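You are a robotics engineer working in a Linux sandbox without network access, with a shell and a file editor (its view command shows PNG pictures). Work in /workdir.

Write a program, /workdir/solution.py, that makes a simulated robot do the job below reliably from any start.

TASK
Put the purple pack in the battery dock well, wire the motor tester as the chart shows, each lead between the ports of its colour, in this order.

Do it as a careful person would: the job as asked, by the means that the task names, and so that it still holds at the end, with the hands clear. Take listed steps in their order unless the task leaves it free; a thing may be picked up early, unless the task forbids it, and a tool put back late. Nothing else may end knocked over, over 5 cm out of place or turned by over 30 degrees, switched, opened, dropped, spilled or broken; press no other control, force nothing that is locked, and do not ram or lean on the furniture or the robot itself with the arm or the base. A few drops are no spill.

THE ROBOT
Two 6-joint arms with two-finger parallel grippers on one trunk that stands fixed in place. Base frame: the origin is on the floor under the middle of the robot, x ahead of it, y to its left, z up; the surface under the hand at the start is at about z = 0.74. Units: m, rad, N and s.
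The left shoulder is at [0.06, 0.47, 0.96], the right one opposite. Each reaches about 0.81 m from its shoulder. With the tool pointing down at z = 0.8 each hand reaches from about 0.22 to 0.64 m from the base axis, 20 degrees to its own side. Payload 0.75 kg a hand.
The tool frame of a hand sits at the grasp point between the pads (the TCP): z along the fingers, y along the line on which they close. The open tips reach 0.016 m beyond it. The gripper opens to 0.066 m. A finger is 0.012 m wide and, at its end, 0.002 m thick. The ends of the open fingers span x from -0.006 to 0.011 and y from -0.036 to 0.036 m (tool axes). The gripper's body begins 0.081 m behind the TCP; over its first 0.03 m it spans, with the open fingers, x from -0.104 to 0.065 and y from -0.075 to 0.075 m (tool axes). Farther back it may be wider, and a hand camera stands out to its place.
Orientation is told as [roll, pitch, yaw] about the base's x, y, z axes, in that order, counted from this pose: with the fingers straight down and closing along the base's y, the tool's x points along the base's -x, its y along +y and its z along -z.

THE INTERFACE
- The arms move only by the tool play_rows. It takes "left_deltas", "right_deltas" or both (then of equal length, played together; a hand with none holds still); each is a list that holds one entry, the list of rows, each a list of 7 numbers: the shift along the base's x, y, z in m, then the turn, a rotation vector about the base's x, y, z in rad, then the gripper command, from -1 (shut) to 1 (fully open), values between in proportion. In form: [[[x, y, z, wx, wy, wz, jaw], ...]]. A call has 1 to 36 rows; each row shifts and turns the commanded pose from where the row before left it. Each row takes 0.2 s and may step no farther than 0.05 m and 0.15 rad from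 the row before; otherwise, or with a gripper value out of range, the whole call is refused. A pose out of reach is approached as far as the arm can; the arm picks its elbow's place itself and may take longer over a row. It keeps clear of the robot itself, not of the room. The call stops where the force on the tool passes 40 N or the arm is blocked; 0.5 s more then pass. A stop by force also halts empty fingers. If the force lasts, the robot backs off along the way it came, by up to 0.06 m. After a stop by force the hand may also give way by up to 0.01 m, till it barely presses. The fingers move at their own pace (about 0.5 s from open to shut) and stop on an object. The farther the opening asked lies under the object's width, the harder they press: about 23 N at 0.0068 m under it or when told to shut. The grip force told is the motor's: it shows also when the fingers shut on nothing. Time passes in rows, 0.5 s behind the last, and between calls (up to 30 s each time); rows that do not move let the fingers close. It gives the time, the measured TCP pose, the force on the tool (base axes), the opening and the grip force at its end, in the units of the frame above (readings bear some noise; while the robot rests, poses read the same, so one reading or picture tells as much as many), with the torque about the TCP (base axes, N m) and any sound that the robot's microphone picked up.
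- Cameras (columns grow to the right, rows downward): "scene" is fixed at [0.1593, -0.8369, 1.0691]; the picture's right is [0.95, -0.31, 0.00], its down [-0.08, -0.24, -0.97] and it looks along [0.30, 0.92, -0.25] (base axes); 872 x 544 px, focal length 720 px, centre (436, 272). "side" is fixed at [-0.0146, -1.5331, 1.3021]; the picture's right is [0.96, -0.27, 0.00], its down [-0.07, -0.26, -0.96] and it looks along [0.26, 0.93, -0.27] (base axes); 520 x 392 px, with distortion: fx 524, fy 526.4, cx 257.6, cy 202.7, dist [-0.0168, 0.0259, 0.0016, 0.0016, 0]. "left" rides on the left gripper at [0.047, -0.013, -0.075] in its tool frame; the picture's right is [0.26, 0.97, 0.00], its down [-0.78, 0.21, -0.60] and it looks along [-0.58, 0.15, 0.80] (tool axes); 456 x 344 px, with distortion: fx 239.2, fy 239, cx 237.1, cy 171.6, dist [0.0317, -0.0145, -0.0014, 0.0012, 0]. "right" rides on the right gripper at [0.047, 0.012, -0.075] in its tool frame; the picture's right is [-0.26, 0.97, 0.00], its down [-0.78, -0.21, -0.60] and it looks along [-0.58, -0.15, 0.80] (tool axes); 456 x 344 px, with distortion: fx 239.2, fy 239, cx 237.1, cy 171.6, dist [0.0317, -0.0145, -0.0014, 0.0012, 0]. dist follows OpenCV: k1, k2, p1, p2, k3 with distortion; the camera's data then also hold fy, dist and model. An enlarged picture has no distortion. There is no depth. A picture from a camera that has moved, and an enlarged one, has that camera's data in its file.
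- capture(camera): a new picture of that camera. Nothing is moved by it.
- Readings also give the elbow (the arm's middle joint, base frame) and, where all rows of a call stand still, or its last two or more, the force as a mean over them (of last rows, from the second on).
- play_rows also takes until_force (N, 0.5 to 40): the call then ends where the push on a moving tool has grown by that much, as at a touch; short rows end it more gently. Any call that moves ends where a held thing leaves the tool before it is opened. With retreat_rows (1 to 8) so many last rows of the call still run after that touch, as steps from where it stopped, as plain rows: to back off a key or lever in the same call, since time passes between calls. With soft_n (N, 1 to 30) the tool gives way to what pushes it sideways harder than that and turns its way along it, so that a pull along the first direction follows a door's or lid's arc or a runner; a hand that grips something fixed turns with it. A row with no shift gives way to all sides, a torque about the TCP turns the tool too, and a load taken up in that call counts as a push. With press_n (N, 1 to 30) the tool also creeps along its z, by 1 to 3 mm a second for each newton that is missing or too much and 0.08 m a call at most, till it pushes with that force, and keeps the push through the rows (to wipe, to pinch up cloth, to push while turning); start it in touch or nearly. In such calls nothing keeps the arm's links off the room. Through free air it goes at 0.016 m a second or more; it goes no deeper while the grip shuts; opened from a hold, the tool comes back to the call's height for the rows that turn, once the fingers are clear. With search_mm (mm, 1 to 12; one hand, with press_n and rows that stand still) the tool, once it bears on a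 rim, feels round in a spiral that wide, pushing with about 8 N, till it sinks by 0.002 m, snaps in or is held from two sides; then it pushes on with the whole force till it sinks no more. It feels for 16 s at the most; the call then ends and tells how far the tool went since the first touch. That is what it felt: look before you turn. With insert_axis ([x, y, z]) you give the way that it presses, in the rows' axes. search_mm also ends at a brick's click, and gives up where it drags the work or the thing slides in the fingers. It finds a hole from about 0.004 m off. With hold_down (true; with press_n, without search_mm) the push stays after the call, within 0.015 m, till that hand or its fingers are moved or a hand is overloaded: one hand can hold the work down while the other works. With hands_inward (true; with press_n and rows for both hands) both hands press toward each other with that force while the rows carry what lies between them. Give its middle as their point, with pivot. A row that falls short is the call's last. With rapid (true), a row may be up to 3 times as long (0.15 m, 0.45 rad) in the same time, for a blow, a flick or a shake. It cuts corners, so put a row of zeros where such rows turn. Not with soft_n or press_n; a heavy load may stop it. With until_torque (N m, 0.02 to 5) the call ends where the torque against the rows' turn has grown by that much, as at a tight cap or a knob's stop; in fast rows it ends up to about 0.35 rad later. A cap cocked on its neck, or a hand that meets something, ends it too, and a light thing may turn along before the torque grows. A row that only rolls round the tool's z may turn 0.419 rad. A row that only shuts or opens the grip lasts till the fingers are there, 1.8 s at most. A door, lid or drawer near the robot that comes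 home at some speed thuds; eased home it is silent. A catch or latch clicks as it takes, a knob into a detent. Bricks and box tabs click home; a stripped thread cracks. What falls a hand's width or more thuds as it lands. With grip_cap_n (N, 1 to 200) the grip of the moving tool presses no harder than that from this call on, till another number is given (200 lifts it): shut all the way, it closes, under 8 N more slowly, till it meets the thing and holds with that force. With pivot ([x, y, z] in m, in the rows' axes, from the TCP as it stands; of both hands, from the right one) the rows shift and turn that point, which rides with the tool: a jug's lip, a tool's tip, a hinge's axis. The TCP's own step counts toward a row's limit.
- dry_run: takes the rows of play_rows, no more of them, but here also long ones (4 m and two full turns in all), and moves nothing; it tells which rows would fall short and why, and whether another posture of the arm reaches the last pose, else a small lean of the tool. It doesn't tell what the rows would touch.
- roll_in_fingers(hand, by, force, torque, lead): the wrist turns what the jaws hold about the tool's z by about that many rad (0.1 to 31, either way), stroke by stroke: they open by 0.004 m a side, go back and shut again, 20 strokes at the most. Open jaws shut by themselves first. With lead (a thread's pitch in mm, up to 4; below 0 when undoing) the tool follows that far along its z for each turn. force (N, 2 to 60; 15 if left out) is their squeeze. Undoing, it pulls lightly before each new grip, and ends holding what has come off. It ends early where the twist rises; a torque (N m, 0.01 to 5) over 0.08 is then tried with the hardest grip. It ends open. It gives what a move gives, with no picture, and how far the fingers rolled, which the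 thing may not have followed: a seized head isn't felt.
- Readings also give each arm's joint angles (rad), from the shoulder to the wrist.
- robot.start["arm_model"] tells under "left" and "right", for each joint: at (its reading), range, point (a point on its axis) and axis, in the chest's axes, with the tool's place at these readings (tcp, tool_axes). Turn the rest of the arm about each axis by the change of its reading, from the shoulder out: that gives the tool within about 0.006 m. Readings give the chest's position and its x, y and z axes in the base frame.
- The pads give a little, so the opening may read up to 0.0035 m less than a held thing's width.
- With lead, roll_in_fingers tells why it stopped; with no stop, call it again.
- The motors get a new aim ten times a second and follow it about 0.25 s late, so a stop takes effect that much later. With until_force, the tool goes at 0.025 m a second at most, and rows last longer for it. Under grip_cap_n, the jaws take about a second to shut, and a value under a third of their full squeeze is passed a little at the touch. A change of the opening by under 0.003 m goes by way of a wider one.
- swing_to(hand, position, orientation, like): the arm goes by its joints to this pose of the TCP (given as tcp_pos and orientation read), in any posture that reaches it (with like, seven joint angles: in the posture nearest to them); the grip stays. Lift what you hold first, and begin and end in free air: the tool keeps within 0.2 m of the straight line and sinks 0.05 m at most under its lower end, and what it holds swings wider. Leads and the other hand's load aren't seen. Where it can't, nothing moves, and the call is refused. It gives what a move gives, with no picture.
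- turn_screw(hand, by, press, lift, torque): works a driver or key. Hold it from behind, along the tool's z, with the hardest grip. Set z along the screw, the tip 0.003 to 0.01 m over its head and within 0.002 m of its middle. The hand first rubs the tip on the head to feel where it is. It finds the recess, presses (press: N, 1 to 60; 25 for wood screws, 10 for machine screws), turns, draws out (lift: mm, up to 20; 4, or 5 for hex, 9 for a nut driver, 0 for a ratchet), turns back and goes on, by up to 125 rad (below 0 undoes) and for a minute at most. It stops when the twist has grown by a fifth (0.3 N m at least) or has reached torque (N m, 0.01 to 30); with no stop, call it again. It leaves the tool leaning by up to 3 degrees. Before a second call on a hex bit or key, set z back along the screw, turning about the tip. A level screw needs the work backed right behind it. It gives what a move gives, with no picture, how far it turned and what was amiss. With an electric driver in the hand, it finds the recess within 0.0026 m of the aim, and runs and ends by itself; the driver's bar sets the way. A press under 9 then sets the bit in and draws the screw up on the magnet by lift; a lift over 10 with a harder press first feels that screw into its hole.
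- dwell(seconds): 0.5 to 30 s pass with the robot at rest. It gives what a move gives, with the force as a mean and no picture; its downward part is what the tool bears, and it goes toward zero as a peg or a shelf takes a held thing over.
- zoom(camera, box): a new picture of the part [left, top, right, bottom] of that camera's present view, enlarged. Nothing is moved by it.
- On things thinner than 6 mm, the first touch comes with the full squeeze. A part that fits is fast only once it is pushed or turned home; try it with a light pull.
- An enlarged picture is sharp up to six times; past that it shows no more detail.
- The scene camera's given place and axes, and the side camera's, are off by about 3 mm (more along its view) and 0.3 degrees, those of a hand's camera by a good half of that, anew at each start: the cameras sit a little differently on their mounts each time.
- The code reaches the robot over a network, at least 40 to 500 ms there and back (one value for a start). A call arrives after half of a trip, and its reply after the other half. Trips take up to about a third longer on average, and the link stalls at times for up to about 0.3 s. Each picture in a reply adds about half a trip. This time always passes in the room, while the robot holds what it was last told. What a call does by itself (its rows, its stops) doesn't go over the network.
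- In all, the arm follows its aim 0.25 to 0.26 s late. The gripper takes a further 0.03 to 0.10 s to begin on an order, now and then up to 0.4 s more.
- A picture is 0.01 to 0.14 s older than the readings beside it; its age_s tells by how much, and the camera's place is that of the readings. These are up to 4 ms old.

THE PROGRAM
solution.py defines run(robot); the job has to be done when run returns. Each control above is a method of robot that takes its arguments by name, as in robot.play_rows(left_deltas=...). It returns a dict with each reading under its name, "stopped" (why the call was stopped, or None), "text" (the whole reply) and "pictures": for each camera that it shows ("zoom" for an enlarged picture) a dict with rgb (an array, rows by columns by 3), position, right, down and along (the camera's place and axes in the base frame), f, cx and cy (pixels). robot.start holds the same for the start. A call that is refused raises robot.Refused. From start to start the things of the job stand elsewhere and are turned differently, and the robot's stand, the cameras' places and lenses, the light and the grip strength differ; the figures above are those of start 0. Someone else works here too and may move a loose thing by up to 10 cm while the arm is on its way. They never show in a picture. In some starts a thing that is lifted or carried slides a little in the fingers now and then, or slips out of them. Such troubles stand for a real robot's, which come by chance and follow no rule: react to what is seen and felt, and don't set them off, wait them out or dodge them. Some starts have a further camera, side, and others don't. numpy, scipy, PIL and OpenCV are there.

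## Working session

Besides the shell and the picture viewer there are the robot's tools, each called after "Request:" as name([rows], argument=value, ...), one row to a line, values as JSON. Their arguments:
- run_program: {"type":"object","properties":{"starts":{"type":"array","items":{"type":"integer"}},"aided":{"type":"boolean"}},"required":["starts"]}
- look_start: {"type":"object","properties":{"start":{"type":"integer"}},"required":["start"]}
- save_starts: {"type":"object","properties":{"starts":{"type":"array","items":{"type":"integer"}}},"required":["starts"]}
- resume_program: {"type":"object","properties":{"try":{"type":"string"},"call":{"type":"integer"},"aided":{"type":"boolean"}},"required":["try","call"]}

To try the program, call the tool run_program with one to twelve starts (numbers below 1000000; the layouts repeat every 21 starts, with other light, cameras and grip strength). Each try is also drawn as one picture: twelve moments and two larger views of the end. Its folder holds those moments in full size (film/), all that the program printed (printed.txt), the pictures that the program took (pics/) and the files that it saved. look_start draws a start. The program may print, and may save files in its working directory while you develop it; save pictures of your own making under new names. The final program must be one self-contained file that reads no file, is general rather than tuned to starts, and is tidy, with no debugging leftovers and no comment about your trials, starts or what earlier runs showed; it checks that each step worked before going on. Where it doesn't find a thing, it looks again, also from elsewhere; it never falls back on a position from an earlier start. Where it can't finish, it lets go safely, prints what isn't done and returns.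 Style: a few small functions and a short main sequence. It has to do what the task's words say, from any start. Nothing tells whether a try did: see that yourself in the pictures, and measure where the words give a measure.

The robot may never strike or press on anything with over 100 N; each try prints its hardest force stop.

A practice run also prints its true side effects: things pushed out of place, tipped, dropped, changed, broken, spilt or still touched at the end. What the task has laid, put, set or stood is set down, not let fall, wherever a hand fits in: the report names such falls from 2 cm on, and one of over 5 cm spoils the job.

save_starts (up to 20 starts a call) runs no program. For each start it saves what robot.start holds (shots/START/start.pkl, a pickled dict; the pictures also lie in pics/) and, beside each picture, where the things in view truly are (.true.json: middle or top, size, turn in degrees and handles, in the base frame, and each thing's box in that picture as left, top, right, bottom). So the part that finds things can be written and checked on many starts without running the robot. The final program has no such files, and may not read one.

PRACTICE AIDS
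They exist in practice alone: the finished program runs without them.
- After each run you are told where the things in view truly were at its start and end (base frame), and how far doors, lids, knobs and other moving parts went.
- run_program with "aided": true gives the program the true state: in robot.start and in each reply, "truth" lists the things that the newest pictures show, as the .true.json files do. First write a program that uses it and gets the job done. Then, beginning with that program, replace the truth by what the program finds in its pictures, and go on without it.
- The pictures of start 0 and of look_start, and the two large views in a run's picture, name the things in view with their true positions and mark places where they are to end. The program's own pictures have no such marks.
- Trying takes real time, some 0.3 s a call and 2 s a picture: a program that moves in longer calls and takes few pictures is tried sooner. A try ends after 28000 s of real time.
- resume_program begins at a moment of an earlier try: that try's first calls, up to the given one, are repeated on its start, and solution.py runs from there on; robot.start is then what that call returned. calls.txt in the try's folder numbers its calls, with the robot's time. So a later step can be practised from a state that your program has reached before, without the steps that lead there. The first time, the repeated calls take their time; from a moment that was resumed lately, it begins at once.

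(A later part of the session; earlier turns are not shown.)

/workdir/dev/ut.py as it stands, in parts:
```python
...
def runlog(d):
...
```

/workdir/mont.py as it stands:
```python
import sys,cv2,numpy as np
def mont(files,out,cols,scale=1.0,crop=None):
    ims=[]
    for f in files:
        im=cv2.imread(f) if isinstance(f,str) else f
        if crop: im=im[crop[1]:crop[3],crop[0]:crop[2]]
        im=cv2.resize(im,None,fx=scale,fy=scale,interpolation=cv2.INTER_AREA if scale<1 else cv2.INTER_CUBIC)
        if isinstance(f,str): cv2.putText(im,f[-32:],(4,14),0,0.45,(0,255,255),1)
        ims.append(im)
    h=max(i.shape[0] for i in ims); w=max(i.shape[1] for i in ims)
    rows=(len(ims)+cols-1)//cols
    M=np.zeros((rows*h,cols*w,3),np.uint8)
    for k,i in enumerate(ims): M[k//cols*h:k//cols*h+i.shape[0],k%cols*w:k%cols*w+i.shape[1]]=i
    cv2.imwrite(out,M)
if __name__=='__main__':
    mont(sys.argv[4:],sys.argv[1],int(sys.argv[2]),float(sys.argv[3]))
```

```bash
cd /workdir; cat dev/loc.py dev/core.py dev/common.py dev/e3.py dev/ut.py
```

```text
import numpy as np, cv2
from scipy.spatial.transform import Rotation as Rot
def rv(v): return Rot.from_rotvec(v).as_matrix()
def vr(R): return Rot.from_matrix(R).as_rotvec()
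COL=dict(mat=(100,135,105),table=(195,160,118),tester=(78,93,102),motor=(103,91,83),blue=(46,92,170),yellow=(237,195,39),orange=(243,118,35),white=(250,240,220),red=(205,40,30),black=(32,26,22),plate=(160,145,135),dock=(224,195,162),ring=(165,152,140))
G=dict(top=34,gx=-27.27,gy=2.05,mx0=-261.9,mx1=92.8,my0=-177.6,my1=521.9,mz=0,tx=63,ty0=78,ty1=229,oy0=268,oy1=322,pt=212,pm=282,pp=92,lt=187.1,lm=307.2,lp=118.05,lw=26.2,lh=15.2,pw=28.1,ph=13,pitch=32,ppx=18,dx0=-55.9,dx1=-36.1,dy0=88.1,dy1=164.1,
  px=74.5,py0=66,py1=241,qy0=256,qy1=419,kx=66,ky=40,pz=3.4,x0=0,rs=2.05,rb=3.05,ux=2.55,uy=6.4,kx0=0)
def model(g):
    """rows: point(3), direction(3), colour step(3) (to the left of direction minus right), ridge flag, group"""
    rows=[]
    def seg(a,b,left,right,pitch,group,ridge=0,n=None):
        a,b=np.array(a,float),np.array(b,float); L=np.linalg.norm(b-a); n=n or max(1,int(L/pitch))
        e=np.log(np.add(COL[left],25.)/np.add(COL[right],25.))
        for t in (np.arange(n)+.5)/n: rows.append([*(a+(b-a)*t),*((b-a)/L),*e,ridge,group])
    def box(x0,x1,y0,y1,z,inner,outer,n,group,cut=1.5):
        c=np.array([(x0,y0,z),(x1,y0,z),(x1,y1,z),(x0,y1,z)],float)
        for k in range(4):
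            a,b=c[k],c[(k+1)%4]; d=(b-a)/np.linalg.norm(b-a)
            seg(a+cut*d,b-cut*d,inner,outer,0,group,n=n[k%2])
    def disc(x,y,z,r,inner,outer,group):
        for a in np.arange(8)*np.pi/4:
            c=np.array([x+r*np.cos(a),y+r*np.sin(a),z]); d=np.array([-np.sin(a),np.cos(a),0])*.1
            seg(c-d,c+d,inner,outer,0,group,n=1)
    for i in range(-4,3): seg((g['gx']+50*i,-155,g['mz']),(g['gx']+50*i,500,g['mz']),'white','mat',0,0,1,n=80)
    for j in range(-3,11): seg((-240,g['gy']+50*j,g['mz']),(70,g['gy']+50*j,g['mz']),'white','mat',0,0,1,n=40)
    box(g['mx0'],g['mx1'],g['my0'],g['my1'],g['mz'],'mat','table',(24,48),1)
    z=g['top']; x0=g['x0']
    for k,c in enumerate(('blue','yellow','orange','white')):
        x=x0+(k-1.5)*g['pitch']
        for y,p,o in((g['lt'],g['pt'],'tester'),(g['lm'],g['pm'],'motor')):
            box(x-g['lh']/2,x+g['lh']/2,y-g['lw']/2,y+g['lw']/2,z,c,o,(4,6),2)
            if k<3: disc(x,p,z,g['rs'],'black','ring',3)
            else: box(x-g['ux'],x+g['ux'],p-g['uy'],p+g['uy'],z,'black','ring',(1,3),3,.5)
    for s,c in((1,'red'),(-1,'black')):
        x=x0+s*g['ppx']; box(x-g['ph']/2,x+g['ph']/2,g['lp']-g['pw']/2,g['lp']+g['pw']/2,z,c,'tester',(4,6),2); disc(x,g['pp'],z,g['rb'],'black','ring',3)
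    box(g['dx0'],g['dx1'],g['dy0'],g['dy1'],z,'black','tester',(4,14),4)
    box(g['kx0']-g['kx'],g['kx0']+g['kx'],-g['ky'],g['ky'],g['pz'],'dock','mat',(20,12),5,3)
    M=np.array(rows); M[:,:3]/=1000
    return M
SOLIDS=np.array([(-63,63,78,229,0,33.5),(-63,63,268,322,0,33.5),(-75,75,66,241,0,3.5),(-75,75,256,419,0,3.5),(-66,66,-41,41,0,3.5),(-54,54,-29,29,0,16),(-25,25,322,405,0,48)])/1000
def hidden(P,C):
    d=C-P; d[np.abs(d)<1e-9]=1e-9; out=np.zeros(len(P),bool)
    for b in SOLIDS:
        t=np.stack([(b[0::2]-P)/d,(b[1::2]-P)/d]); t0,t1=t.min(0).max(1),t.max(0).min(1)
        out|=(t1>np.maximum(t0,1e-4))&(t0<1)
    return out
class View:
    def __init__(s,pic,origin=(0,0,0)):
        s.rgb=pic['rgb']; s.f=pic['f']; s.c=np.array([pic['cx'],pic['cy']])-0.5
        s.p=np.array(pic['position'])-origin; s.R=Rot.from_matrix(np.array([pic['right'],pic['down'],pic['along']]).T).as_matrix()
        s.log=cv2.GaussianBlur(np.log(s.rgb.astype(np.float32)+25),(0,0),0.8)
    def px(s,P):
        q=(P-s.p)@s.R; return s.c+s.f*q[...,:2]/np.maximum(q[...,2:],1e-4)
    def inside(s,P,m=0):
        u=s.px(P); return ((P-s.p)@s.R[:,2]>0.01)&(u>m).all(-1)&(u<np.array(s.rgb.shape[1::-1])-1-m).all(-1)
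    def moved(s,d,pose=None):
        p,R=pose or (s.p,s.R); s.p,s.R=p+d[:3],rv(d[3:])@R
def sample(im,uv):
    uv=uv.astype(np.float32); return cv2.remap(im,uv[...,0],uv[...,1],cv2.INTER_LINEAR,borderMode=cv2.BORDER_REPLICATE)
def profiles(v,M,reach):
    idx=np.flatnonzero(v.inside(M[:,:3],2)); idx=idx[~hidden(M[idx,:3],v.p)]; M=M[idx]
    P,D=M[:,:3],M[:,3:6]; u=v.px(P); t=v.px(P+D*1e-4)-u; t/=np.linalg.norm(t,axis=1)[:,None]
    n=np.c_[-t[:,1],t[:,0]]; left=v.px(P+np.cross([0,0,1],D)*1e-4)-u; k=(n*left).sum(1); n*=np.sign(k)[:,None]; k=np.abs(k)*10
    s=np.arange(-reach-4,reach+5)
    L=sum(sample(v.log,u[:,None]+n[:,None]*s[:,None]+a*t[:,None]) for a in(-1.5,0,1.5))/3
    at=lambda o: L[:,4+o:L.shape[1]-4+o]
    e=M[:,None,6:9]; ne=np.linalg.norm(e,axis=2)
    d=at(1)-at(-1); along=(d*e).sum(2)/ne; wide=at(2)-at(-2); cos=(wide*e).sum(2)/ne/(np.linalg.norm(wide,axis=2)+1e-6)
    step=np.tanh(2.5*along/ne)*np.clip(cos,0,1)**4
    w=np.clip(np.round(k*0.5+1.8),2,4).astype(int)[:,None,None]
    a,b=np.choose(w-2,[at(2),at(3),at(4)]),np.choose(w-2,[at(-2),at(-3),at(-4)])
    green=np.minimum(a[...,1]-a[...,0],b[...,1]-b[...,0])>0.0
    ridge=np.tanh(12*((at(0)-(a+b)/2)[...,0]-np.abs(a-b)[...,0]*.35))*green
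    isr=M[:,9:10]>0
    r=np.clip(np.where(isr,ridge,step),0,1); raw=np.where(isr,(at(0)-(a+b)/2)[...,0],along)
    q=(P-v.p)@v.R; g=(np.c_[n*v.f,-(n*(u-v.c)).sum(1)]/q[:,2:])@v.R.T
    J=-np.c_[g,np.cross(P-v.p,g)]
    return idx,u,n,r,raw,J,k
def peaks(r,raw,reach):
    s=np.arange(-reach,reach+1); top=np.zeros_like(r); top[:,1:-1]=r[:,1:-1]*(raw[:,1:-1]>=raw[:,2:])*(raw[:,1:-1]>=raw[:,:-2])
    j=np.clip((top/(1+(s/reach)**2)).argmax(1),1,2*reach-1); i=np.arange(len(r))
    a,b,c=raw[i,j-1],raw[i,j],raw[i,j+1]
    return s[j]+np.clip(.5*(a-c)/np.minimum(a-2*b+c,-1e-6),-.5,.5),top[i,j]
def polish(v,M,prior,info,reaches=(6,4,3,3)):
    for reach in reaches:
        idx,u,n,r,raw,J,k=profiles(v,M,reach); off,w0=peaks(r,raw,reach)
        e=np.r_[v.p-prior[0],vr(v.R@prior[1].T)]; d=np.zeros(6)
        for c in (reach/2,reach/4,0.6):
            w=w0/(1+((off-J@d)/c)**2)**2; H=(J.T*w)@J+info
            d=np.linalg.solve(H,J.T@(w*off)-info@e)
        v.moved(d)
    v.match=(idx,u+n*off[:,None],n,w); v.cov=np.linalg.inv(H)
    return w.sum()-e@info@e/2,len(idx)
def locate(v,M,cov,tries=3):
    rng=np.random.default_rng(0); prior=(v.p,v.R); info=np.linalg.inv(cov); A=np.linalg.cholesky(cov)
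    idx,u,n,r,raw,J,k=profiles(v,M,4)
    if len(idx)<20: return 0,0
    reach=int(np.clip(3*np.median(np.linalg.norm(J@A,axis=1)),6,90))
    idx,u,n,r,raw,J,k=profiles(v,M,reach)
    r=r*np.where(M[idx,9:10]>0,1,2); pick=rng.permutation(len(r))[:500]; r,J=r[pick],J[pick]
    def score(Z,blur):
        rb=cv2.GaussianBlur(r.astype(np.float32),(2*int(3*blur)+1,1),blur); rb=np.pad(rb-rb.mean(1)[:,None],((0,0),(1,1)))
        j=np.clip(np.rint(Z@(J@A).T).astype(int)+reach+1,0,2*reach+2)
        return rb[np.arange(len(r)),j].sum(1)*blur-(Z*Z).sum(1)/2
    Z=rng.normal(size=(4000,6))*1.2; blur=max(reach/14,1.); sc=score(Z,blur); Z=Z[np.argsort(-sc)[:24]]; spread=.35
    for it in range(6):
        C=Z[:,None]+rng.normal(size=(len(Z),60,6))*spread; C[:,0]=Z; blur=max(blur*.8,1.); spread*=.7
        sc=score(C.reshape(-1,6),blur).reshape(len(Z),-1); Z=C[np.arange(len(Z)),sc.argmax(1)]; sc=sc.max(1)
    best=None; seen=[]
    for z in Z[np.argsort(-sc)]:
        if any(np.abs(J@A@(z-y)).mean()<3 for y in seen): continue
        seen.append(z); v.moved(A@z,prior); q=polish(v,M,prior,info)
        if best is None or q[0]>best[0][0]: best=(q,v.p,v.R,v.cov,v.match)
        if len(seen)>=tries: break
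    _,v.p,v.R,v.cov,v.match=best
    return best[0]
def overlay(v,M,scale=1):
    im=cv2.resize(v.rgb[:,:,::-1],None,fx=scale,fy=scale,interpolation=cv2.INTER_CUBIC); idx,q,n,w=v.match
    for a,ww in zip(v.px(M[idx,:3]),w): cv2.circle(im,tuple(int(round(x)) for x in (a+.5)*scale-.5),1,(0,255,0) if ww>.25 else (0,0,255),-1)
    return im
LO=np.array([-3.05,-1.81,0.21,-3.05,-1.83,-3.05]); HI=np.array([3.05,1.2217,3.1,3.05,2.19,3.05])
FRIC=np.array([6,12,7.5,3,4,6])*1e-3
def sag(q):
    return np.array([0,-.019,-.008,0,.002,0])
def wrap(a): return (a+np.pi)%(2*np.pi)-np.pi
def ikn(p,R,s,near):
    q=ik(p,R,s)
    if q is None: return None
    alt=q.copy(); alt[[3,5]]=wrap(q[[3,5]]+np.pi); alt[4]*=-1
    return min((q,alt),key=lambda c:np.abs(c-near).sum()+100*((c<LO)|(c>HI)).any())
SIG=np.r_[[.01]*3,[.04]*3,[.0025]*3,[.003]*3,[.004]*3]
class Arm:
    def __init__(s,b,name):
        s.b,s.name,s.s=b,name,SIDE[name]; s.x=np.zeros(15); s.P=np.diag(SIG**2); s.jaw=1; s.cmd=s.q()+sag(s.q()); s.seen=s.q()
    def q(s):
        j=np.array(s.b.r[s.name+'_joint angles'])[[0,1,3,4,5,6]]; p,R=s.b.pose(s.name); p0,Ra=fk(j,s.s); J=jac(j,s.s)
        W=np.array([1e4]*3+[2.5e3]*3)
        return j+np.linalg.solve((J.T*W**2)@J+np.eye(6)*1e6,(J.T*W**2)@np.r_[p-p0,vr(R@Ra.T)])
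    def true(s,q=None,x=None):
        x=s.x if x is None else x; p,R=fk((s.q() if q is None else q)+x[:6],s.s); return p+x[12:15],R
    def solve(s,p,R,near=None):
        q=ikn(p-s.x[12:15],R,s.s,s.q() if near is None else near); return None if q is None else q-s.x[:6]
    def look(s,box=(0,0,456,344),loc=True):
        v=View(s.b.zoom(s.name,box)); q=s.q(); p,R=fk(q,s.s); c,Rc=R.T@(v.p-p),R.T@v.R
        def cam(x):
            p,R=s.true(q,x); return p+R@(c+x[6:9])-s.b.origin,R@rv(x[9:12])@Rc
        v.p,v.R=cam(s.x); pose=(v.p,v.R)
        if not loc: return v
        H=np.array([np.r_[(k:=cam(s.x+e))[0]-v.p,vr(k[1]@v.R.T)] for e in np.eye(15)*1e-6]).T/1e-6
        s.P[:6,:6]+=np.eye(6)*(.0012**2*min(np.abs(q-s.seen).max(),1)); s.seen=q
        N=np.diag([.0003]*3+[.001]*3)**2; S=H@s.P@H.T+N
        score,n=locate(v,MODEL,S*2,4); v.score=score
        if score<25: v.p,v.R=pose; print('  weak',s.b.n,score); return v
        e=np.r_[v.p-pose[0],vr(v.R@pose[1].T)]; Si=np.linalg.inv(S); K=s.P@H.T@Si
        s.x=s.x+K@e; s.P=s.P-K@(S-np.linalg.inv(np.linalg.inv(v.cov+N)+Si))@K.T
        print('  loc',s.b.n,s.name,'%.0f/%d'%(score,n),(e*1000).round(1))
        return v
    def play(s,qs,rest=0,**kw):
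        poses=[fk(q,s.s) for q in [s.cmd,*qs]]
        rows=[[*map(float,b[0]-a[0]),*map(float,vr(b[1]@a[1].T)),float(s.jaw)] for a,b in zip(poses,poses[1:])]+[[0,0,0,0,0,0,float(s.jaw)]]*rest
        for i in range(0,len(rows),36):
            r=s.b.call('play_rows',**{s.name+'_deltas':[rows[i:i+36]]},**kw)
            ex={k:v for k,v in r.items() if not k.startswith(('left_','right_','chest','left joints','right joints')) and k not in('text','pictures','truth','t','stopped')}
            if ex: print(s.b.n,ex)
            if r['stopped']: s.cmd=s.q()+sag(s.cmd); return r
        s.cmd=qs[-1] if len(qs) else s.cmd
        return r
    def joints(s,goal,speed=1.):
        q0=s.q(); d=goal-q0; lag=np.clip(s.cmd-q0-sag(q0),-FRIC,FRIC); s.cmd=q0+sag(q0)+lag
        end=goal+sag(goal)+np.where(np.abs(d)>7e-4,np.sign(d)*FRIC,lag)
        t=np.linspace(0,1,21); ps=[fk(s.cmd+(end-s.cmd)*a,s.s) for a in t]
        n=int(max(max(np.linalg.norm(b[0]-a[0])/.035,np.linalg.norm(vr(b[1]@a[1].T))/.12) for a,b in zip(ps,ps[1:]))*20/speed)+1
        n=max(n,int(np.abs(end-s.cmd).max()/.2)+1)
        r=s.play([s.cmd+(end-s.cmd)*(k+1)/n for k in range(n)]); s.resync(q0); return r
    def resync(s,q0):
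        q=s.q(); moved=np.abs(q-q0)>2e-3
        s.cmd=q+sag(q)+np.where(moved,np.sign(q-q0)*FRIC,np.clip(s.cmd-q-sag(q),-FRIC,FRIC))
    def line(s,p,R,speed=1.):
        p0,Ra=s.true(); q0=s.q(); w=vr(R@Ra.T); n=int(max(np.linalg.norm(p-p0)/.03,np.linalg.norm(w)/.1)/speed)+1; qs=[q0]
        for k in range(n):
            q=s.solve(p0+(p-p0)*(k+1)/n,rv(w*(k+1)/n)@Ra,qs[-1]); assert q is not None,'reach'
            qs.append(q)
        lag=np.clip(s.cmd-q0-sag(q0),-FRIC,FRIC); s.cmd=q0+sag(q0)+lag; out=[]
        for a,b in zip(qs,qs[1:]):
            lag=np.where(np.abs(b-a)>7e-4,np.sign(b-a)*FRIC,lag); out.append(b+sag(b)+lag)
        r=s.play(out); s.resync(qs[-2] if n>1 else q0); return r
    def settle(s,p,R,tol=.0006,n=4):
        for i in range(n):
            p1,R1=s.true(); e=np.linalg.norm(p-p1); print('  settle',((p1-p)*1000).round(1),np.degrees(vr(R1@R.T)).round(1))
            if e<tol and np.linalg.norm(vr(R1@R.T))<.01: break
            s.line(p,R)
    def grip(s,jaw,rest=1,**kw):
        s.jaw=jaw; r=s.play([],rest,**kw); return r[s.name+'_finger_gap']
    def go(s,p,R,speed=1.):
        q=s.solve(np.array(p),R); assert q is not None,'reach'
        return s.joints(q,speed)
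MODEL=model(G)
np.set_printoptions(precision=4,suppress=True,linewidth=170)
def setup(robot,hands=('left','right')):
    b=Bot(robot); d=np.array([t for t in b.truth if 'dock' in t['name']][0]['top']); d[2]=0.74; b.origin=d
    arms={h:Arm(b,h) for h in('left','right')}
    for h,a in arms.items(): a.go([0.25,-a.s*0.33,0.98],tool(0,0))
    for h in hands:
        a=arms[h]; g=-a.s
        for p,R in(([.36,g*.12,.95],tool(-g*10,-5)),([.38,g*.2,.86],tool(-g*90,-25)),([.44,g*.08,.88],tool(0,35)),([.42,g*.12,.86],tool(-g*60,30)),([.36,g*.2,.86],tool(g*30,-10))):
            a.go(p,R); a.look()
        print(h,np.degrees(a.x[:6]),a.x[6:]*1e3); a.go([0.25,g*0.33,0.98],tool(0,0))
    return b,arms
def plugs(b,c): return [t for t in b.truth if t['name']==c+' plug']
def showplugs(b,c): print(c,[(t['centre'],t['yaw'],t['tilt']) for t in plugs(b,c)])
def run(robot):
    b,arms=setup(robot,['left']); a=arms['left']
    a.jaw=-.6; a.go([.36,.1,.85],tool(-21,0)); print('finger',a.true(),b.r['left_finger_gap']); b.scene(a.true()[0]+[0,0,.02],.07); b.scene(a.true()[0]+[0,0,.09],.22); a.look()
    t=plugs(b,'blue')[0]; y=np.radians(t['yaw']); d=np.array([-np.sin(y),np.cos(y),0]); c=np.array(t['centre'])-.0025*d; c[2]=.7456
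    R=tool(np.degrees(np.arctan2(-d[1],-d[0])),-33); pad=np.array([.003,0,.009])
    a.jaw=-.3; a.go(c-R@pad+[0,0,.04],R); a.look(); a.settle(c-R@pad+[0,0,.012],R); a.look(); a.settle(c-R@pad,R); a.look()
    b.scene(c,.06); print('gap',a.grip(-1)); a.look(); b.scene(c,.06); showplugs(b,'blue')
    a.line(c-R@pad+[0,0,.05],R); a.look(); b.scene(c+[0,-.08,.03],.2); showplugs(b,'blue')
    a.line(c-R@pad+[0,-.03,.12],R);  b.scene(c+[0,-.08,.06],.2); showplugs(b,'blue')
    a.line(c-R@pad+[0,-.06,.22],R);  b.scene(c+[0,-.08,.12],.25); showplugs(b,'blue')
    R2=tool(-77,57); a.go([.42,.15,.95],R2,.6); b.scene([.42,.1,.9],.25); showplugs(b,'blue')
    a.go([.42,.15,.82],R2,.6); b.scene([.42,.1,.82],.2); showplugs(b,'blue')
    R2=tool(-30,57); port=b.origin+[-.048,.282,.034]
    a.go(port+[0,0,.04]-R2@pad,R2,.6); a.look(); a.settle(port+[0,0,.03]-R2@pad,R2); a.look(); a.look((160,20,310,135)); b.scene(port,.06); b.scene(port,.2); showplugs(b,'blue')
import json,cv2,numpy as np,pickle,glob,os,sys
sys.path.insert(0,'/workdir')
from mont import mont
from scipy.spatial.transform import Rotation as Rot
np.set_printoptions(precision=4,suppress=True,linewidth=170)
def load(f):
    j=json.load(open(f[:-4]+'.json')); j={k:(np.array(v) if isinstance(v,list) else v) for k,v in j.items()}
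    j['rgb']=cv2.imread(f)[:,:,::-1].copy(); return j
def proj(c,P):
    d=np.asarray(P)-c['position']; z=d@c['along']
    return np.stack([c['cx']+c['f']*(d@c['right'])/z,c['cy']+c['f']*(d@c['down'])/z],-1)
def rect(c,o,x0,x1,y0,y1,z,res,ticks=0.01):
    xs=np.arange(x1,x0,-res); ys=np.arange(y1,y0,-res)
    P=np.stack(np.broadcast_arrays(xs[:,None]+o[0],ys[None]+o[1],z),-1)
    uv=proj(c,P).astype(np.float32)-0.5
    im=cv2.remap(c['rgb'][:,:,::-1].copy(),uv[...,0],uv[...,1],cv2.INTER_CUBIC)
    if ticks:
        for x in np.arange(np.ceil(x0/ticks)*ticks,x1,ticks):
            r=int(round((x1-x)/res)); cv2.putText(im,'%d'%round(x*1000),(0,r+4),0,0.4,(0,255,255),1)
            for y in np.arange(np.ceil(y0/ticks)*ticks,y1,ticks): cv2.circle(im,(int(round((y1-y)/res)),r),1,(255,255,0),-1)
        for y in np.arange(np.ceil(y0/ticks)*ticks,y1,ticks):
            cv2.putText(im,'%d'%round(y*1000),(int((y1-y)/res)-10,12),0,0.4,(0,255,255),1)
    return im
def runlog(d):
    log=pickle.load(open(d+'/log.pkl','rb')); files=[f for f in sorted(glob.glob(d+'/pics/*.png'),key=lambda f:int(os.path.basename(f).split('_')[0])) if '/000_' not in f]
    pics=[]; last=log[0]; k=0
    for e in log[1:]:
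        if 'left_tcp_pos' in e: last=e
        if e['call'] in('zoom','capture'):
            pics.append(dict(file=files[k],cam=e['kw']['camera'],n=e['n'],r=last,e=e)); k+=1
    return log,pics
```

View /workdir/start0/pics/000_scene.png

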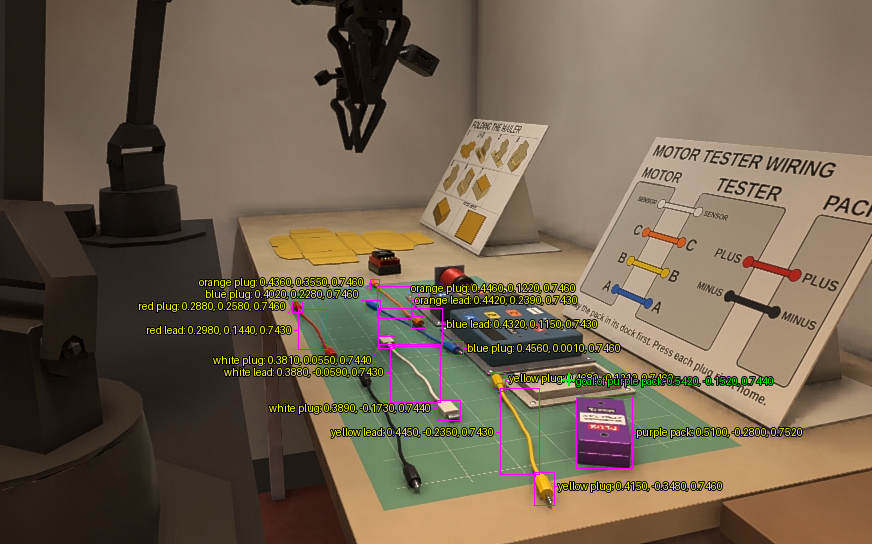

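```bash
cd /workdir; cat pm.py last.sh; cat runs/005_start0/calls.txt | cut -c1-110 | tail -50; python3 pm.py runs/005_start0 4 456 left
```

```text
import sys; sys.path.insert(0,'/workdir/dev')
from ut import *
# pm.py run cols width [cam filter] [from to] 
d=sys.argv[1]; log,pics=runlog(d); cols=int(sys.argv[2]); W=int(sys.argv[3]); sel=sys.argv[4]; lo,hi=(int(sys.argv[5]),int(sys.argv[6])) if len(sys.argv)>5 else (0,1e9)
ims=[]
for p in pics:
    if (sel=='all' or p['cam'] in sel.split(',') or str(p['n']) in sel.split(',')) and lo<=p['n']<=hi:
        im=cv2.imread(p['file']); s=W/im.shape[1]; im=cv2.resize(im,None,fx=s,fy=s,interpolation=cv2.INTER_AREA if s<1 else cv2.INTER_CUBIC); cv2.putText(im,'%d %s'%(p['n'],p['cam']),(3,15),0,.5,(0,255,255),1); ims.append(im)
mont(ims,'/workdir/v/a.png',cols); print(len(ims))
ls -d /workdir/runs/* | tail -1
6 10.5 s zoom
7 14.8 s play_rows
8 14.9 s zoom
9 18.2 s play_rows
10 18.3 s zoom
11 22.2 s play_rows
12 22.3 s zoom
13 24.6 s play_rows
14 27.3 s play_rows
15 27.4 s zoom
16 27.6 s zoom
17 27.8 s zoom
18 30.8 s play_rows
19 30.9 s zoom
20 31.9 s play_rows
21 32.7 s play_rows
22 33.5 s play_rows
23 34.5 s play_rows
24 34.6 s zoom
25 35.6 s play_rows
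26 36.4 s play_rows
27 37.3 s play_rows
28 38.1 s play_rows
29 38.3 s zoom
30 38.5 s zoom
31 39.6 s play_rows
32 39.7 s zoom
33 40.0 s zoom
34 41.1 s play_rows
35 41.2 s zoom
36 41.6 s zoom
37 42.9 s play_rows
38 43.0 s zoom
39 44.5 s play_rows
40 44.7 s zoom
41 52.7 s play_rows
42 53.5 s play_rows
43 53.6 s zoom
44 55.9 s play_rows
45 56.1 s zoom
46 61.6 s play_rows
47 61.7 s zoom
48 62.8 s play_rows
49 63.6 s play_rows
50 64.5 s play_rows
51 65.3 s play_rows
52 65.4 s zoom
53 65.8 s zoom
54 66.0 s zoom
55 66.2 s zoom
14
```

View /workdir/v/a.png

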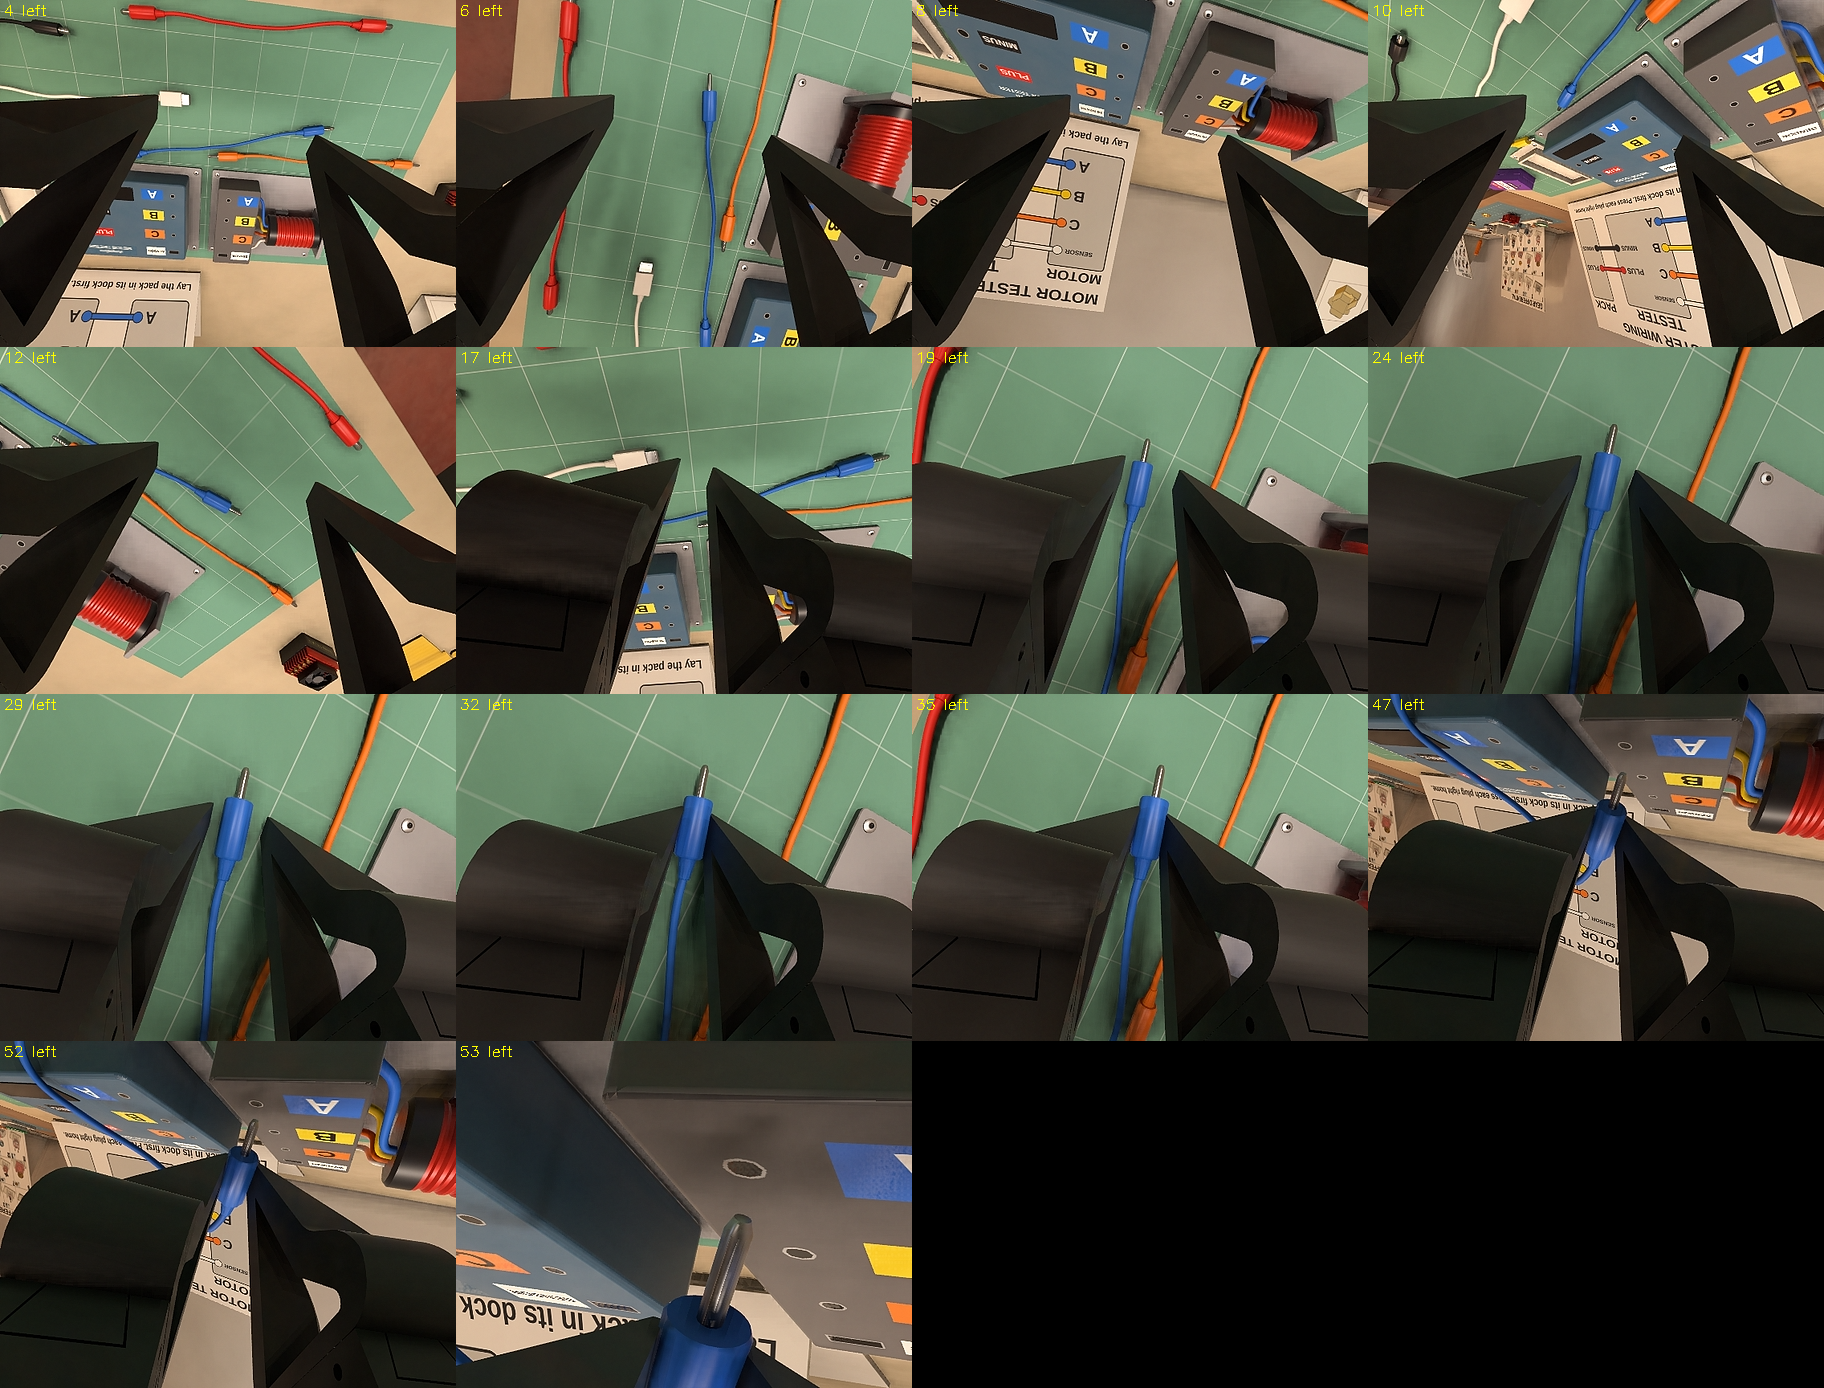

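```bash
cd /workdir; python3 - <<'E'
import sys; sys.path.insert(0,'dev')
from ut import *
log,pics=runlog('runs/005_start0')
for n in (33,55):
    for t in log[n].get('truth',[]): print(n,t)
print(log[51]['text'])
print([k for k in log[51]])
E
cat runs/005_start0/printed.txt | tail -40
```

```text
33 {'name': 'purple pack', 'centre': [0.51, -0.28, 0.752], 'size': [0.047, 0.096, 0.025], 'yaw': 152.0, 'tilt': 0, 'foot_top_z': [0.74, 0.765]}
33 {'name': 'battery dock well', 'top': [0.542, -0.152, 0.744], 'size': [0.05, 0.099], 'yaw': -90.0}
33 {'name': 'blue lead', 'centre': [0.432, 0.115, 0.743], 'corners': [[0.406, 0.207, 0.746], [0.451, 0.022, 0.745], [0.451, 0.022, 0.745], [0.406, 0.207, 0.746]], 'top_z': 0.746}
33 {'name': 'blue plug', 'centre': [0.401, 0.227, 0.746], 'size': [0.011, 0.011, 0.047], 'yaw': 15.0, 'tilt': 92, 'foot_top_z': [0.74, 0.752]}
33 {'name': 'blue plug', 'centre': [0.456, 0.001, 0.746], 'size': [0.011, 0.011, 0.047], 'yaw': -166.0, 'tilt': 90, 'foot_top_z': [0.74, 0.751]}
33 {'name': 'yellow lead', 'centre': [0.445, -0.235, 0.743], 'corners': [[0.42, -0.327, 0.745], [0.42, -0.327, 0.745], [0.464, -0.142, 0.745], [0.464, -0.142, 0.745]], 'top_z': 0.746}
33 {'name': 'yellow plug', 'centre': [0.468, -0.121, 0.746], 'size': [0.011, 0.011, 0.047], 'yaw': -13.0, 'tilt': 90, 'foot_top_z': [0.74, 0.751]}
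33 {'name': 'yellow plug', 'centre': [0.415, -0.348, 0.746], 'size': [0.011, 0.011, 0.047], 'yaw': 167.0, 'tilt': 90, 'foot_top_z': [0.74, 0.751]}
33 {'name': 'orange lead', 'centre': [0.442, 0.239, 0.743], 'corners': [[0.436, 0.334, 0.745], [0.444, 0.144, 0.745], [0.444, 0.144, 0.745], [0.436, 0.334, 0.745]], 'top_z': 0.746}
33 {'name': 'orange plug', 'centre': [0.436, 0.355, 0.746], 'size': [0.011, 0.011, 0.047], 'yaw': 1.0, 'tilt': 90, 'foot_top_z': [0.74, 0.751]}
33 {'name': 'orange plug', 'centre': [0.446, 0.122, 0.746], 'size': [0.011, 0.011, 0.047], 'yaw': -175.0, 'tilt': 90, 'foot_top_z': [0.74, 0.751]}
33 {'name': 'white lead', 'centre': [0.388, -0.059, 0.743], 'corners': [[0.382, 0.036, 0.744], [0.388, -0.154, 0.744], [0.388, -0.154, 0.744], [0.382, 0.036, 0.744]], 'top_z': 0.744}
33 {'name': 'white plug', 'centre': [0.381, 0.055, 0.744], 'size': [0.016, 0.009, 0.042], 'yaw': 2.0, 'tilt': 90, 'foot_top_z': [0.74, 0.749]}
33 {'name': 'white plug', 'centre': [0.389, -0.173, 0.744], 'size': [0.016, 0.009, 0.042], 'yaw': -178.0, 'tilt': 90, 'foot_top_z': [0.74, 0.749]}
33 {'name': 'red lead', 'centre': [0.298, 0.144, 0.743], 'corners': [[0.289, 0.238, 0.745], [0.3, 0.049, 0.745], [0.3, 0.049, 0.745], [0.289, 0.238, 0.745]], 'top_z': 0.746}
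33 {'name': 'red plug', 'centre': [0.288, 0.258, 0.746], 'size': [0.011, 0.011, 0.042], 'yaw': 3.0, 'tilt': 90, 'foot_top_z': [0.74, 0.751]}
55 {'name': 'purple pack', 'centre': [0.51, -0.28, 0.752], 'size': [0.047, 0.096, 0.025], 'yaw': 152.0, 'tilt': 0, 'foot_top_z': [0.74, 0.765]}
55 {'name': 'battery dock well', 'top': [0.542, -0.152, 0.744], 'size': [0.05, 0.099], 'yaw': -90.0}
55 {'name': 'blue lead', 'centre': [0.499, 0.061, 0.794], 'corners': [[0.464, 0.031, 0.759], [0.477, 0.02, 0.776], [0.525, 0.095, 0.821], [0.508, 0.121, 0.818]], 'top_z': 0.831}
55 {'name': 'blue plug', 'centre': [0.495, 0.129, 0.802], 'size': [0.011, 0.011, 0.047], 'yaw': 61.0, 'tilt': 43, 'foot_top_z': [0.781, 0.824]}
55 {'name': 'blue plug', 'centre': [0.463, 0.073, 0.748], 'size': [0.011, 0.011, 0.047], 'yaw': -179.0, 'tilt': 78, 'foot_top_z': [0.737, 0.758]}
55 {'name': 'yellow lead', 'centre': [0.445, -0.235, 0.743], 'corners': [[0.42, -0.327, 0.745], [0.42, -0.327, 0.745], [0.464, -0.142, 0.745], [0.464, -0.142, 0.745]], 'top_z': 0.746}
55 {'name': 'yellow plug', 'centre': [0.468, -0.121, 0.746], 'size': [0.011, 0.011, 0.047], 'yaw': -13.0, 'tilt': 90, 'foot_top_z': [0.74, 0.751]}
55 {'name': 'yellow plug', 'centre': [0.415, -0.348, 0.746], 'size': [0.011, 0.011, 0.047], 'yaw': 167.0, 'tilt': 90, 'foot_top_z': [0.74, 0.751]}
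55 {'name': 'orange lead', 'centre': [0.45, 0.24, 0.743], 'corners': [[0.437, 0.334, 0.745], [0.451, 0.146, 0.745], [0.451, 0.146, 0.745], [0.437, 0.334, 0.745]], 'top_z': 0.746}
55 {'name': 'orange plug', 'centre': [0.436, 0.355, 0.746], 'size': [0.011, 0.011, 0.047], 'yaw': 4.0, 'tilt': 90, 'foot_top_z': [0.74, 0.751]}
55 {'name': 'orange plug', 'centre': [0.449, 0.124, 0.746], 'size': [0.011, 0.011, 0.047], 'yaw': 175.0, 'tilt': 90, 'foot_top_z': [0.74, 0.751]}
55 {'name': 'white lead', 'centre': [0.388, -0.059, 0.743], 'corners': [[0.382, 0.036, 0.744], [0.388, -0.154, 0.744], [0.388, -0.154, 0.744], [0.382, 0.036, 0.744]], 'top_z': 0.744}
55 {'name': 'white plug', 'centre': [0.381, 0.055, 0.744], 'size': [0.016, 0.009, 0.042], 'yaw': 2.0, 'tilt': 90, 'foot_top_z': [0.74, 0.749]}
55 {'name': 'white plug', 'centre': [0.389, -0.173, 0.744], 'size': [0.016, 0.009, 0.042], 'yaw': -178.0, 'tilt': 90, 'foot_top_z': [0.74, 0.749]}
55 {'name': 'red lead', 'centre': [0.298, 0.144, 0.743], 'corners': [[0.289, 0.238, 0.745], [0.3, 0.049, 0.745], [0.3, 0.049, 0.745], [0.289, 0.238, 0.745]], 'top_z': 0.746}
55 {'name': 'red plug', 'centre': [0.288, 0.258, 0.746], 'size': [0.011, 0.011, 0.042], 'yaw': 3.0, 'tilt': 90, 'foot_top_z': [0.74, 0.751]}
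t: 65.3
left_tcp_pos: [0.4805, 0.1179, 0.8131]
left_orientation: [0.047, -1.018, -0.616]
left_contact_force: [2.9, -2.8, -3.1]
left_wrist_torque: [0.02, 0.02, -0.02]
left_finger_gap: 0.0096
left_grip_force: 23.0
left_joint angles: [0.757, 0.609, 0.0, 1.969, 0.377, -0.473, -0.264]
left_elbow: [0.2221, 0.3167, 1.171]
right_tcp_pos: [0.249, -0.3324, 0.9809]
right_orientation: [0.009, -0.012, -0.001]
right_contact_force: [0.1, 0.7, -0.1]
right_wrist_torque: [0.01, 0.0, -0.05]
right_finger_gap: 0.0662
right_grip_force: 0.0
right_joint angles: [0.632, -0.387, 0.0, 2.227, 0.0, 1.288, 0.632]
right_elbow: [0.0126, -0.5055, 1.2613]
left joints allow a turn about the tool's z of: [2.793, -3.316]
chest position: [-0.0001, 0.0001, 0.96]
chest axes: [[1.0, 0.0, 0.0], [0.0, 1.0, 0.0], [0.0, 0.0, 1.0]]
['stopped', 't', 'left_tcp_pos', 'left_orientation', 'left_contact_force', 'left_wrist_torque', 'left_finger_gap', 'left_grip_force', 'left_joint angles', 'left_elbow', 'right_tcp_pos', 'right_orientation', 'right_contact_force', 'right_wrist_torque', 'right_finger_gap', 'right_grip_force', 'right_joint angles', 'right_elbow', "left joints allow a turn about the tool's z of", 'chest position', 'chest axes', 'truth', 'pictures', 'call', 'kw', 'n', 'cmd', 'text']
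  loc 4 left 427/955 [  3.1   6.6   5.6 -25.4  49.6  17.5]
  loc 6 left 255/534 [-0.6  1.3  0.2 -1.9 -3.6 -1.4]
  loc 8 left 223/386 [-0.9 -0.2 -0.3  0.7  2.3 -0.3]
  loc 10 left 296/793 [-0.6  0.1 -0.6 -1.   3.3 -1.8]
  loc 12 left 213/462 [-0.3 -0.2 -0.2 -0.5 -0.  -0.2]
left [-0.6283 -0.2619  0.2137  3.1661  0.8454 -0.2754] [-0.1618  0.5551 -1.1139 -1.126   1.0003  0.0079  4.6032  5.62    0.0931]
finger (array([0.3597, 0.1037, 0.8445]), array([[-0.9377,  0.3472, -0.0147],
       [ 0.347 ,  0.9378,  0.0128],
       [ 0.0183,  0.0069, -0.9998]])) 0.014
  loc 17 left 207/709 [ 0.6  0.3  0.5 -0.4 -0.8  0.5]
  loc 19 left 115/220 [-0.2 -0.3 -0.1  1.1 -0.4 -0.6]
  settle [ 1.4 -1.1 28.4] [-0.2  0.1  0.1]
  settle [ 0.5 -0.5  0.5] [-0.  -0.3  0. ]
  settle [-1.5 -0.1 -1.5] [-0.1  0.4 -0.3]
  settle [0.1 0.2 0.7] [0.3 0.  0.1]
  loc 24 left 70/138 [-0.  -0.2 -0.1  0.4  0.6 -0.1]
  settle [ 0.3 -0.4 11.1] [-0.3 -0.2  0.1]
  settle [1.4 0.8 3.6] [ 0.1 -0.4 -0.3]
  settle [1.4 0.6 3.5] [ 0.3 -0.2 -0.2]
  settle [1.4 0.6 3.5] [ 0.3 -0.2 -0. ]
  loc 29 left 61/127 [-0.3 -0.1  0.2  1.   0.4  0. ]
gap 0.0106
  loc 32 left 61/128 [-0.3  0.   0.2  0.4  0.1 -0.1]
blue [([0.401, 0.227, 0.746], 15.0, 92), ([0.456, 0.001, 0.746], -166.0, 90)]
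  loc 35 left 86/202 [ 0.5 -0.1 -0.3 -0.5 -0.9 -0.4]
blue [([0.399, 0.226, 0.777], 14.0, 90), ([0.455, 0.003, 0.746], -165.0, 90)]
blue [([0.401, 0.2, 0.864], 15.0, 92), ([0.453, 0.01, 0.751], -164.0, 65)]
blue [([0.402, 0.167, 0.964], 13.0, 94), ([0.407, 0.136, 0.77], -164.0, 15)]
blue [([0.424, 0.141, 0.943], 13.0, 4), ([0.437, 0.088, 0.803], -121.0, 6)]
blue [([0.421, 0.14, 0.808], 13.0, 3), ([0.462, 0.086, 0.75], -135.0, 68)]
  loc 47 left 101/321 [-0.2  0.3 -0.1 -0.7  0.4  1.3]
  settle [-1.4  1.6  4.6] [0.2 1.  0.2]
  settle [ 0.3 -1.   2.6] [-0.2  0.  -0.1]
  settle [ 0.7 -0.2  0.9] [-0.2 -0.2  0.2]
  settle [-0.8 -0.1 -1.5] [ 0.2  0.3 -0. ]
  loc 52 left 88/317 [-0.  -0.2  0.2 -0.6 -0.1  0.3]
  loc 53 left 48/113 [-0.  -0.3 -0.2 -1.4 -0.2 -0.2]
blue [([0.495, 0.129, 0.802], 61.0, 43), ([0.463, 0.073, 0.748], -179.0, 78)]
```

```bash
cd /workdir; python3 pm.py runs/005_start0 3 600 scene
```

```text
11
```

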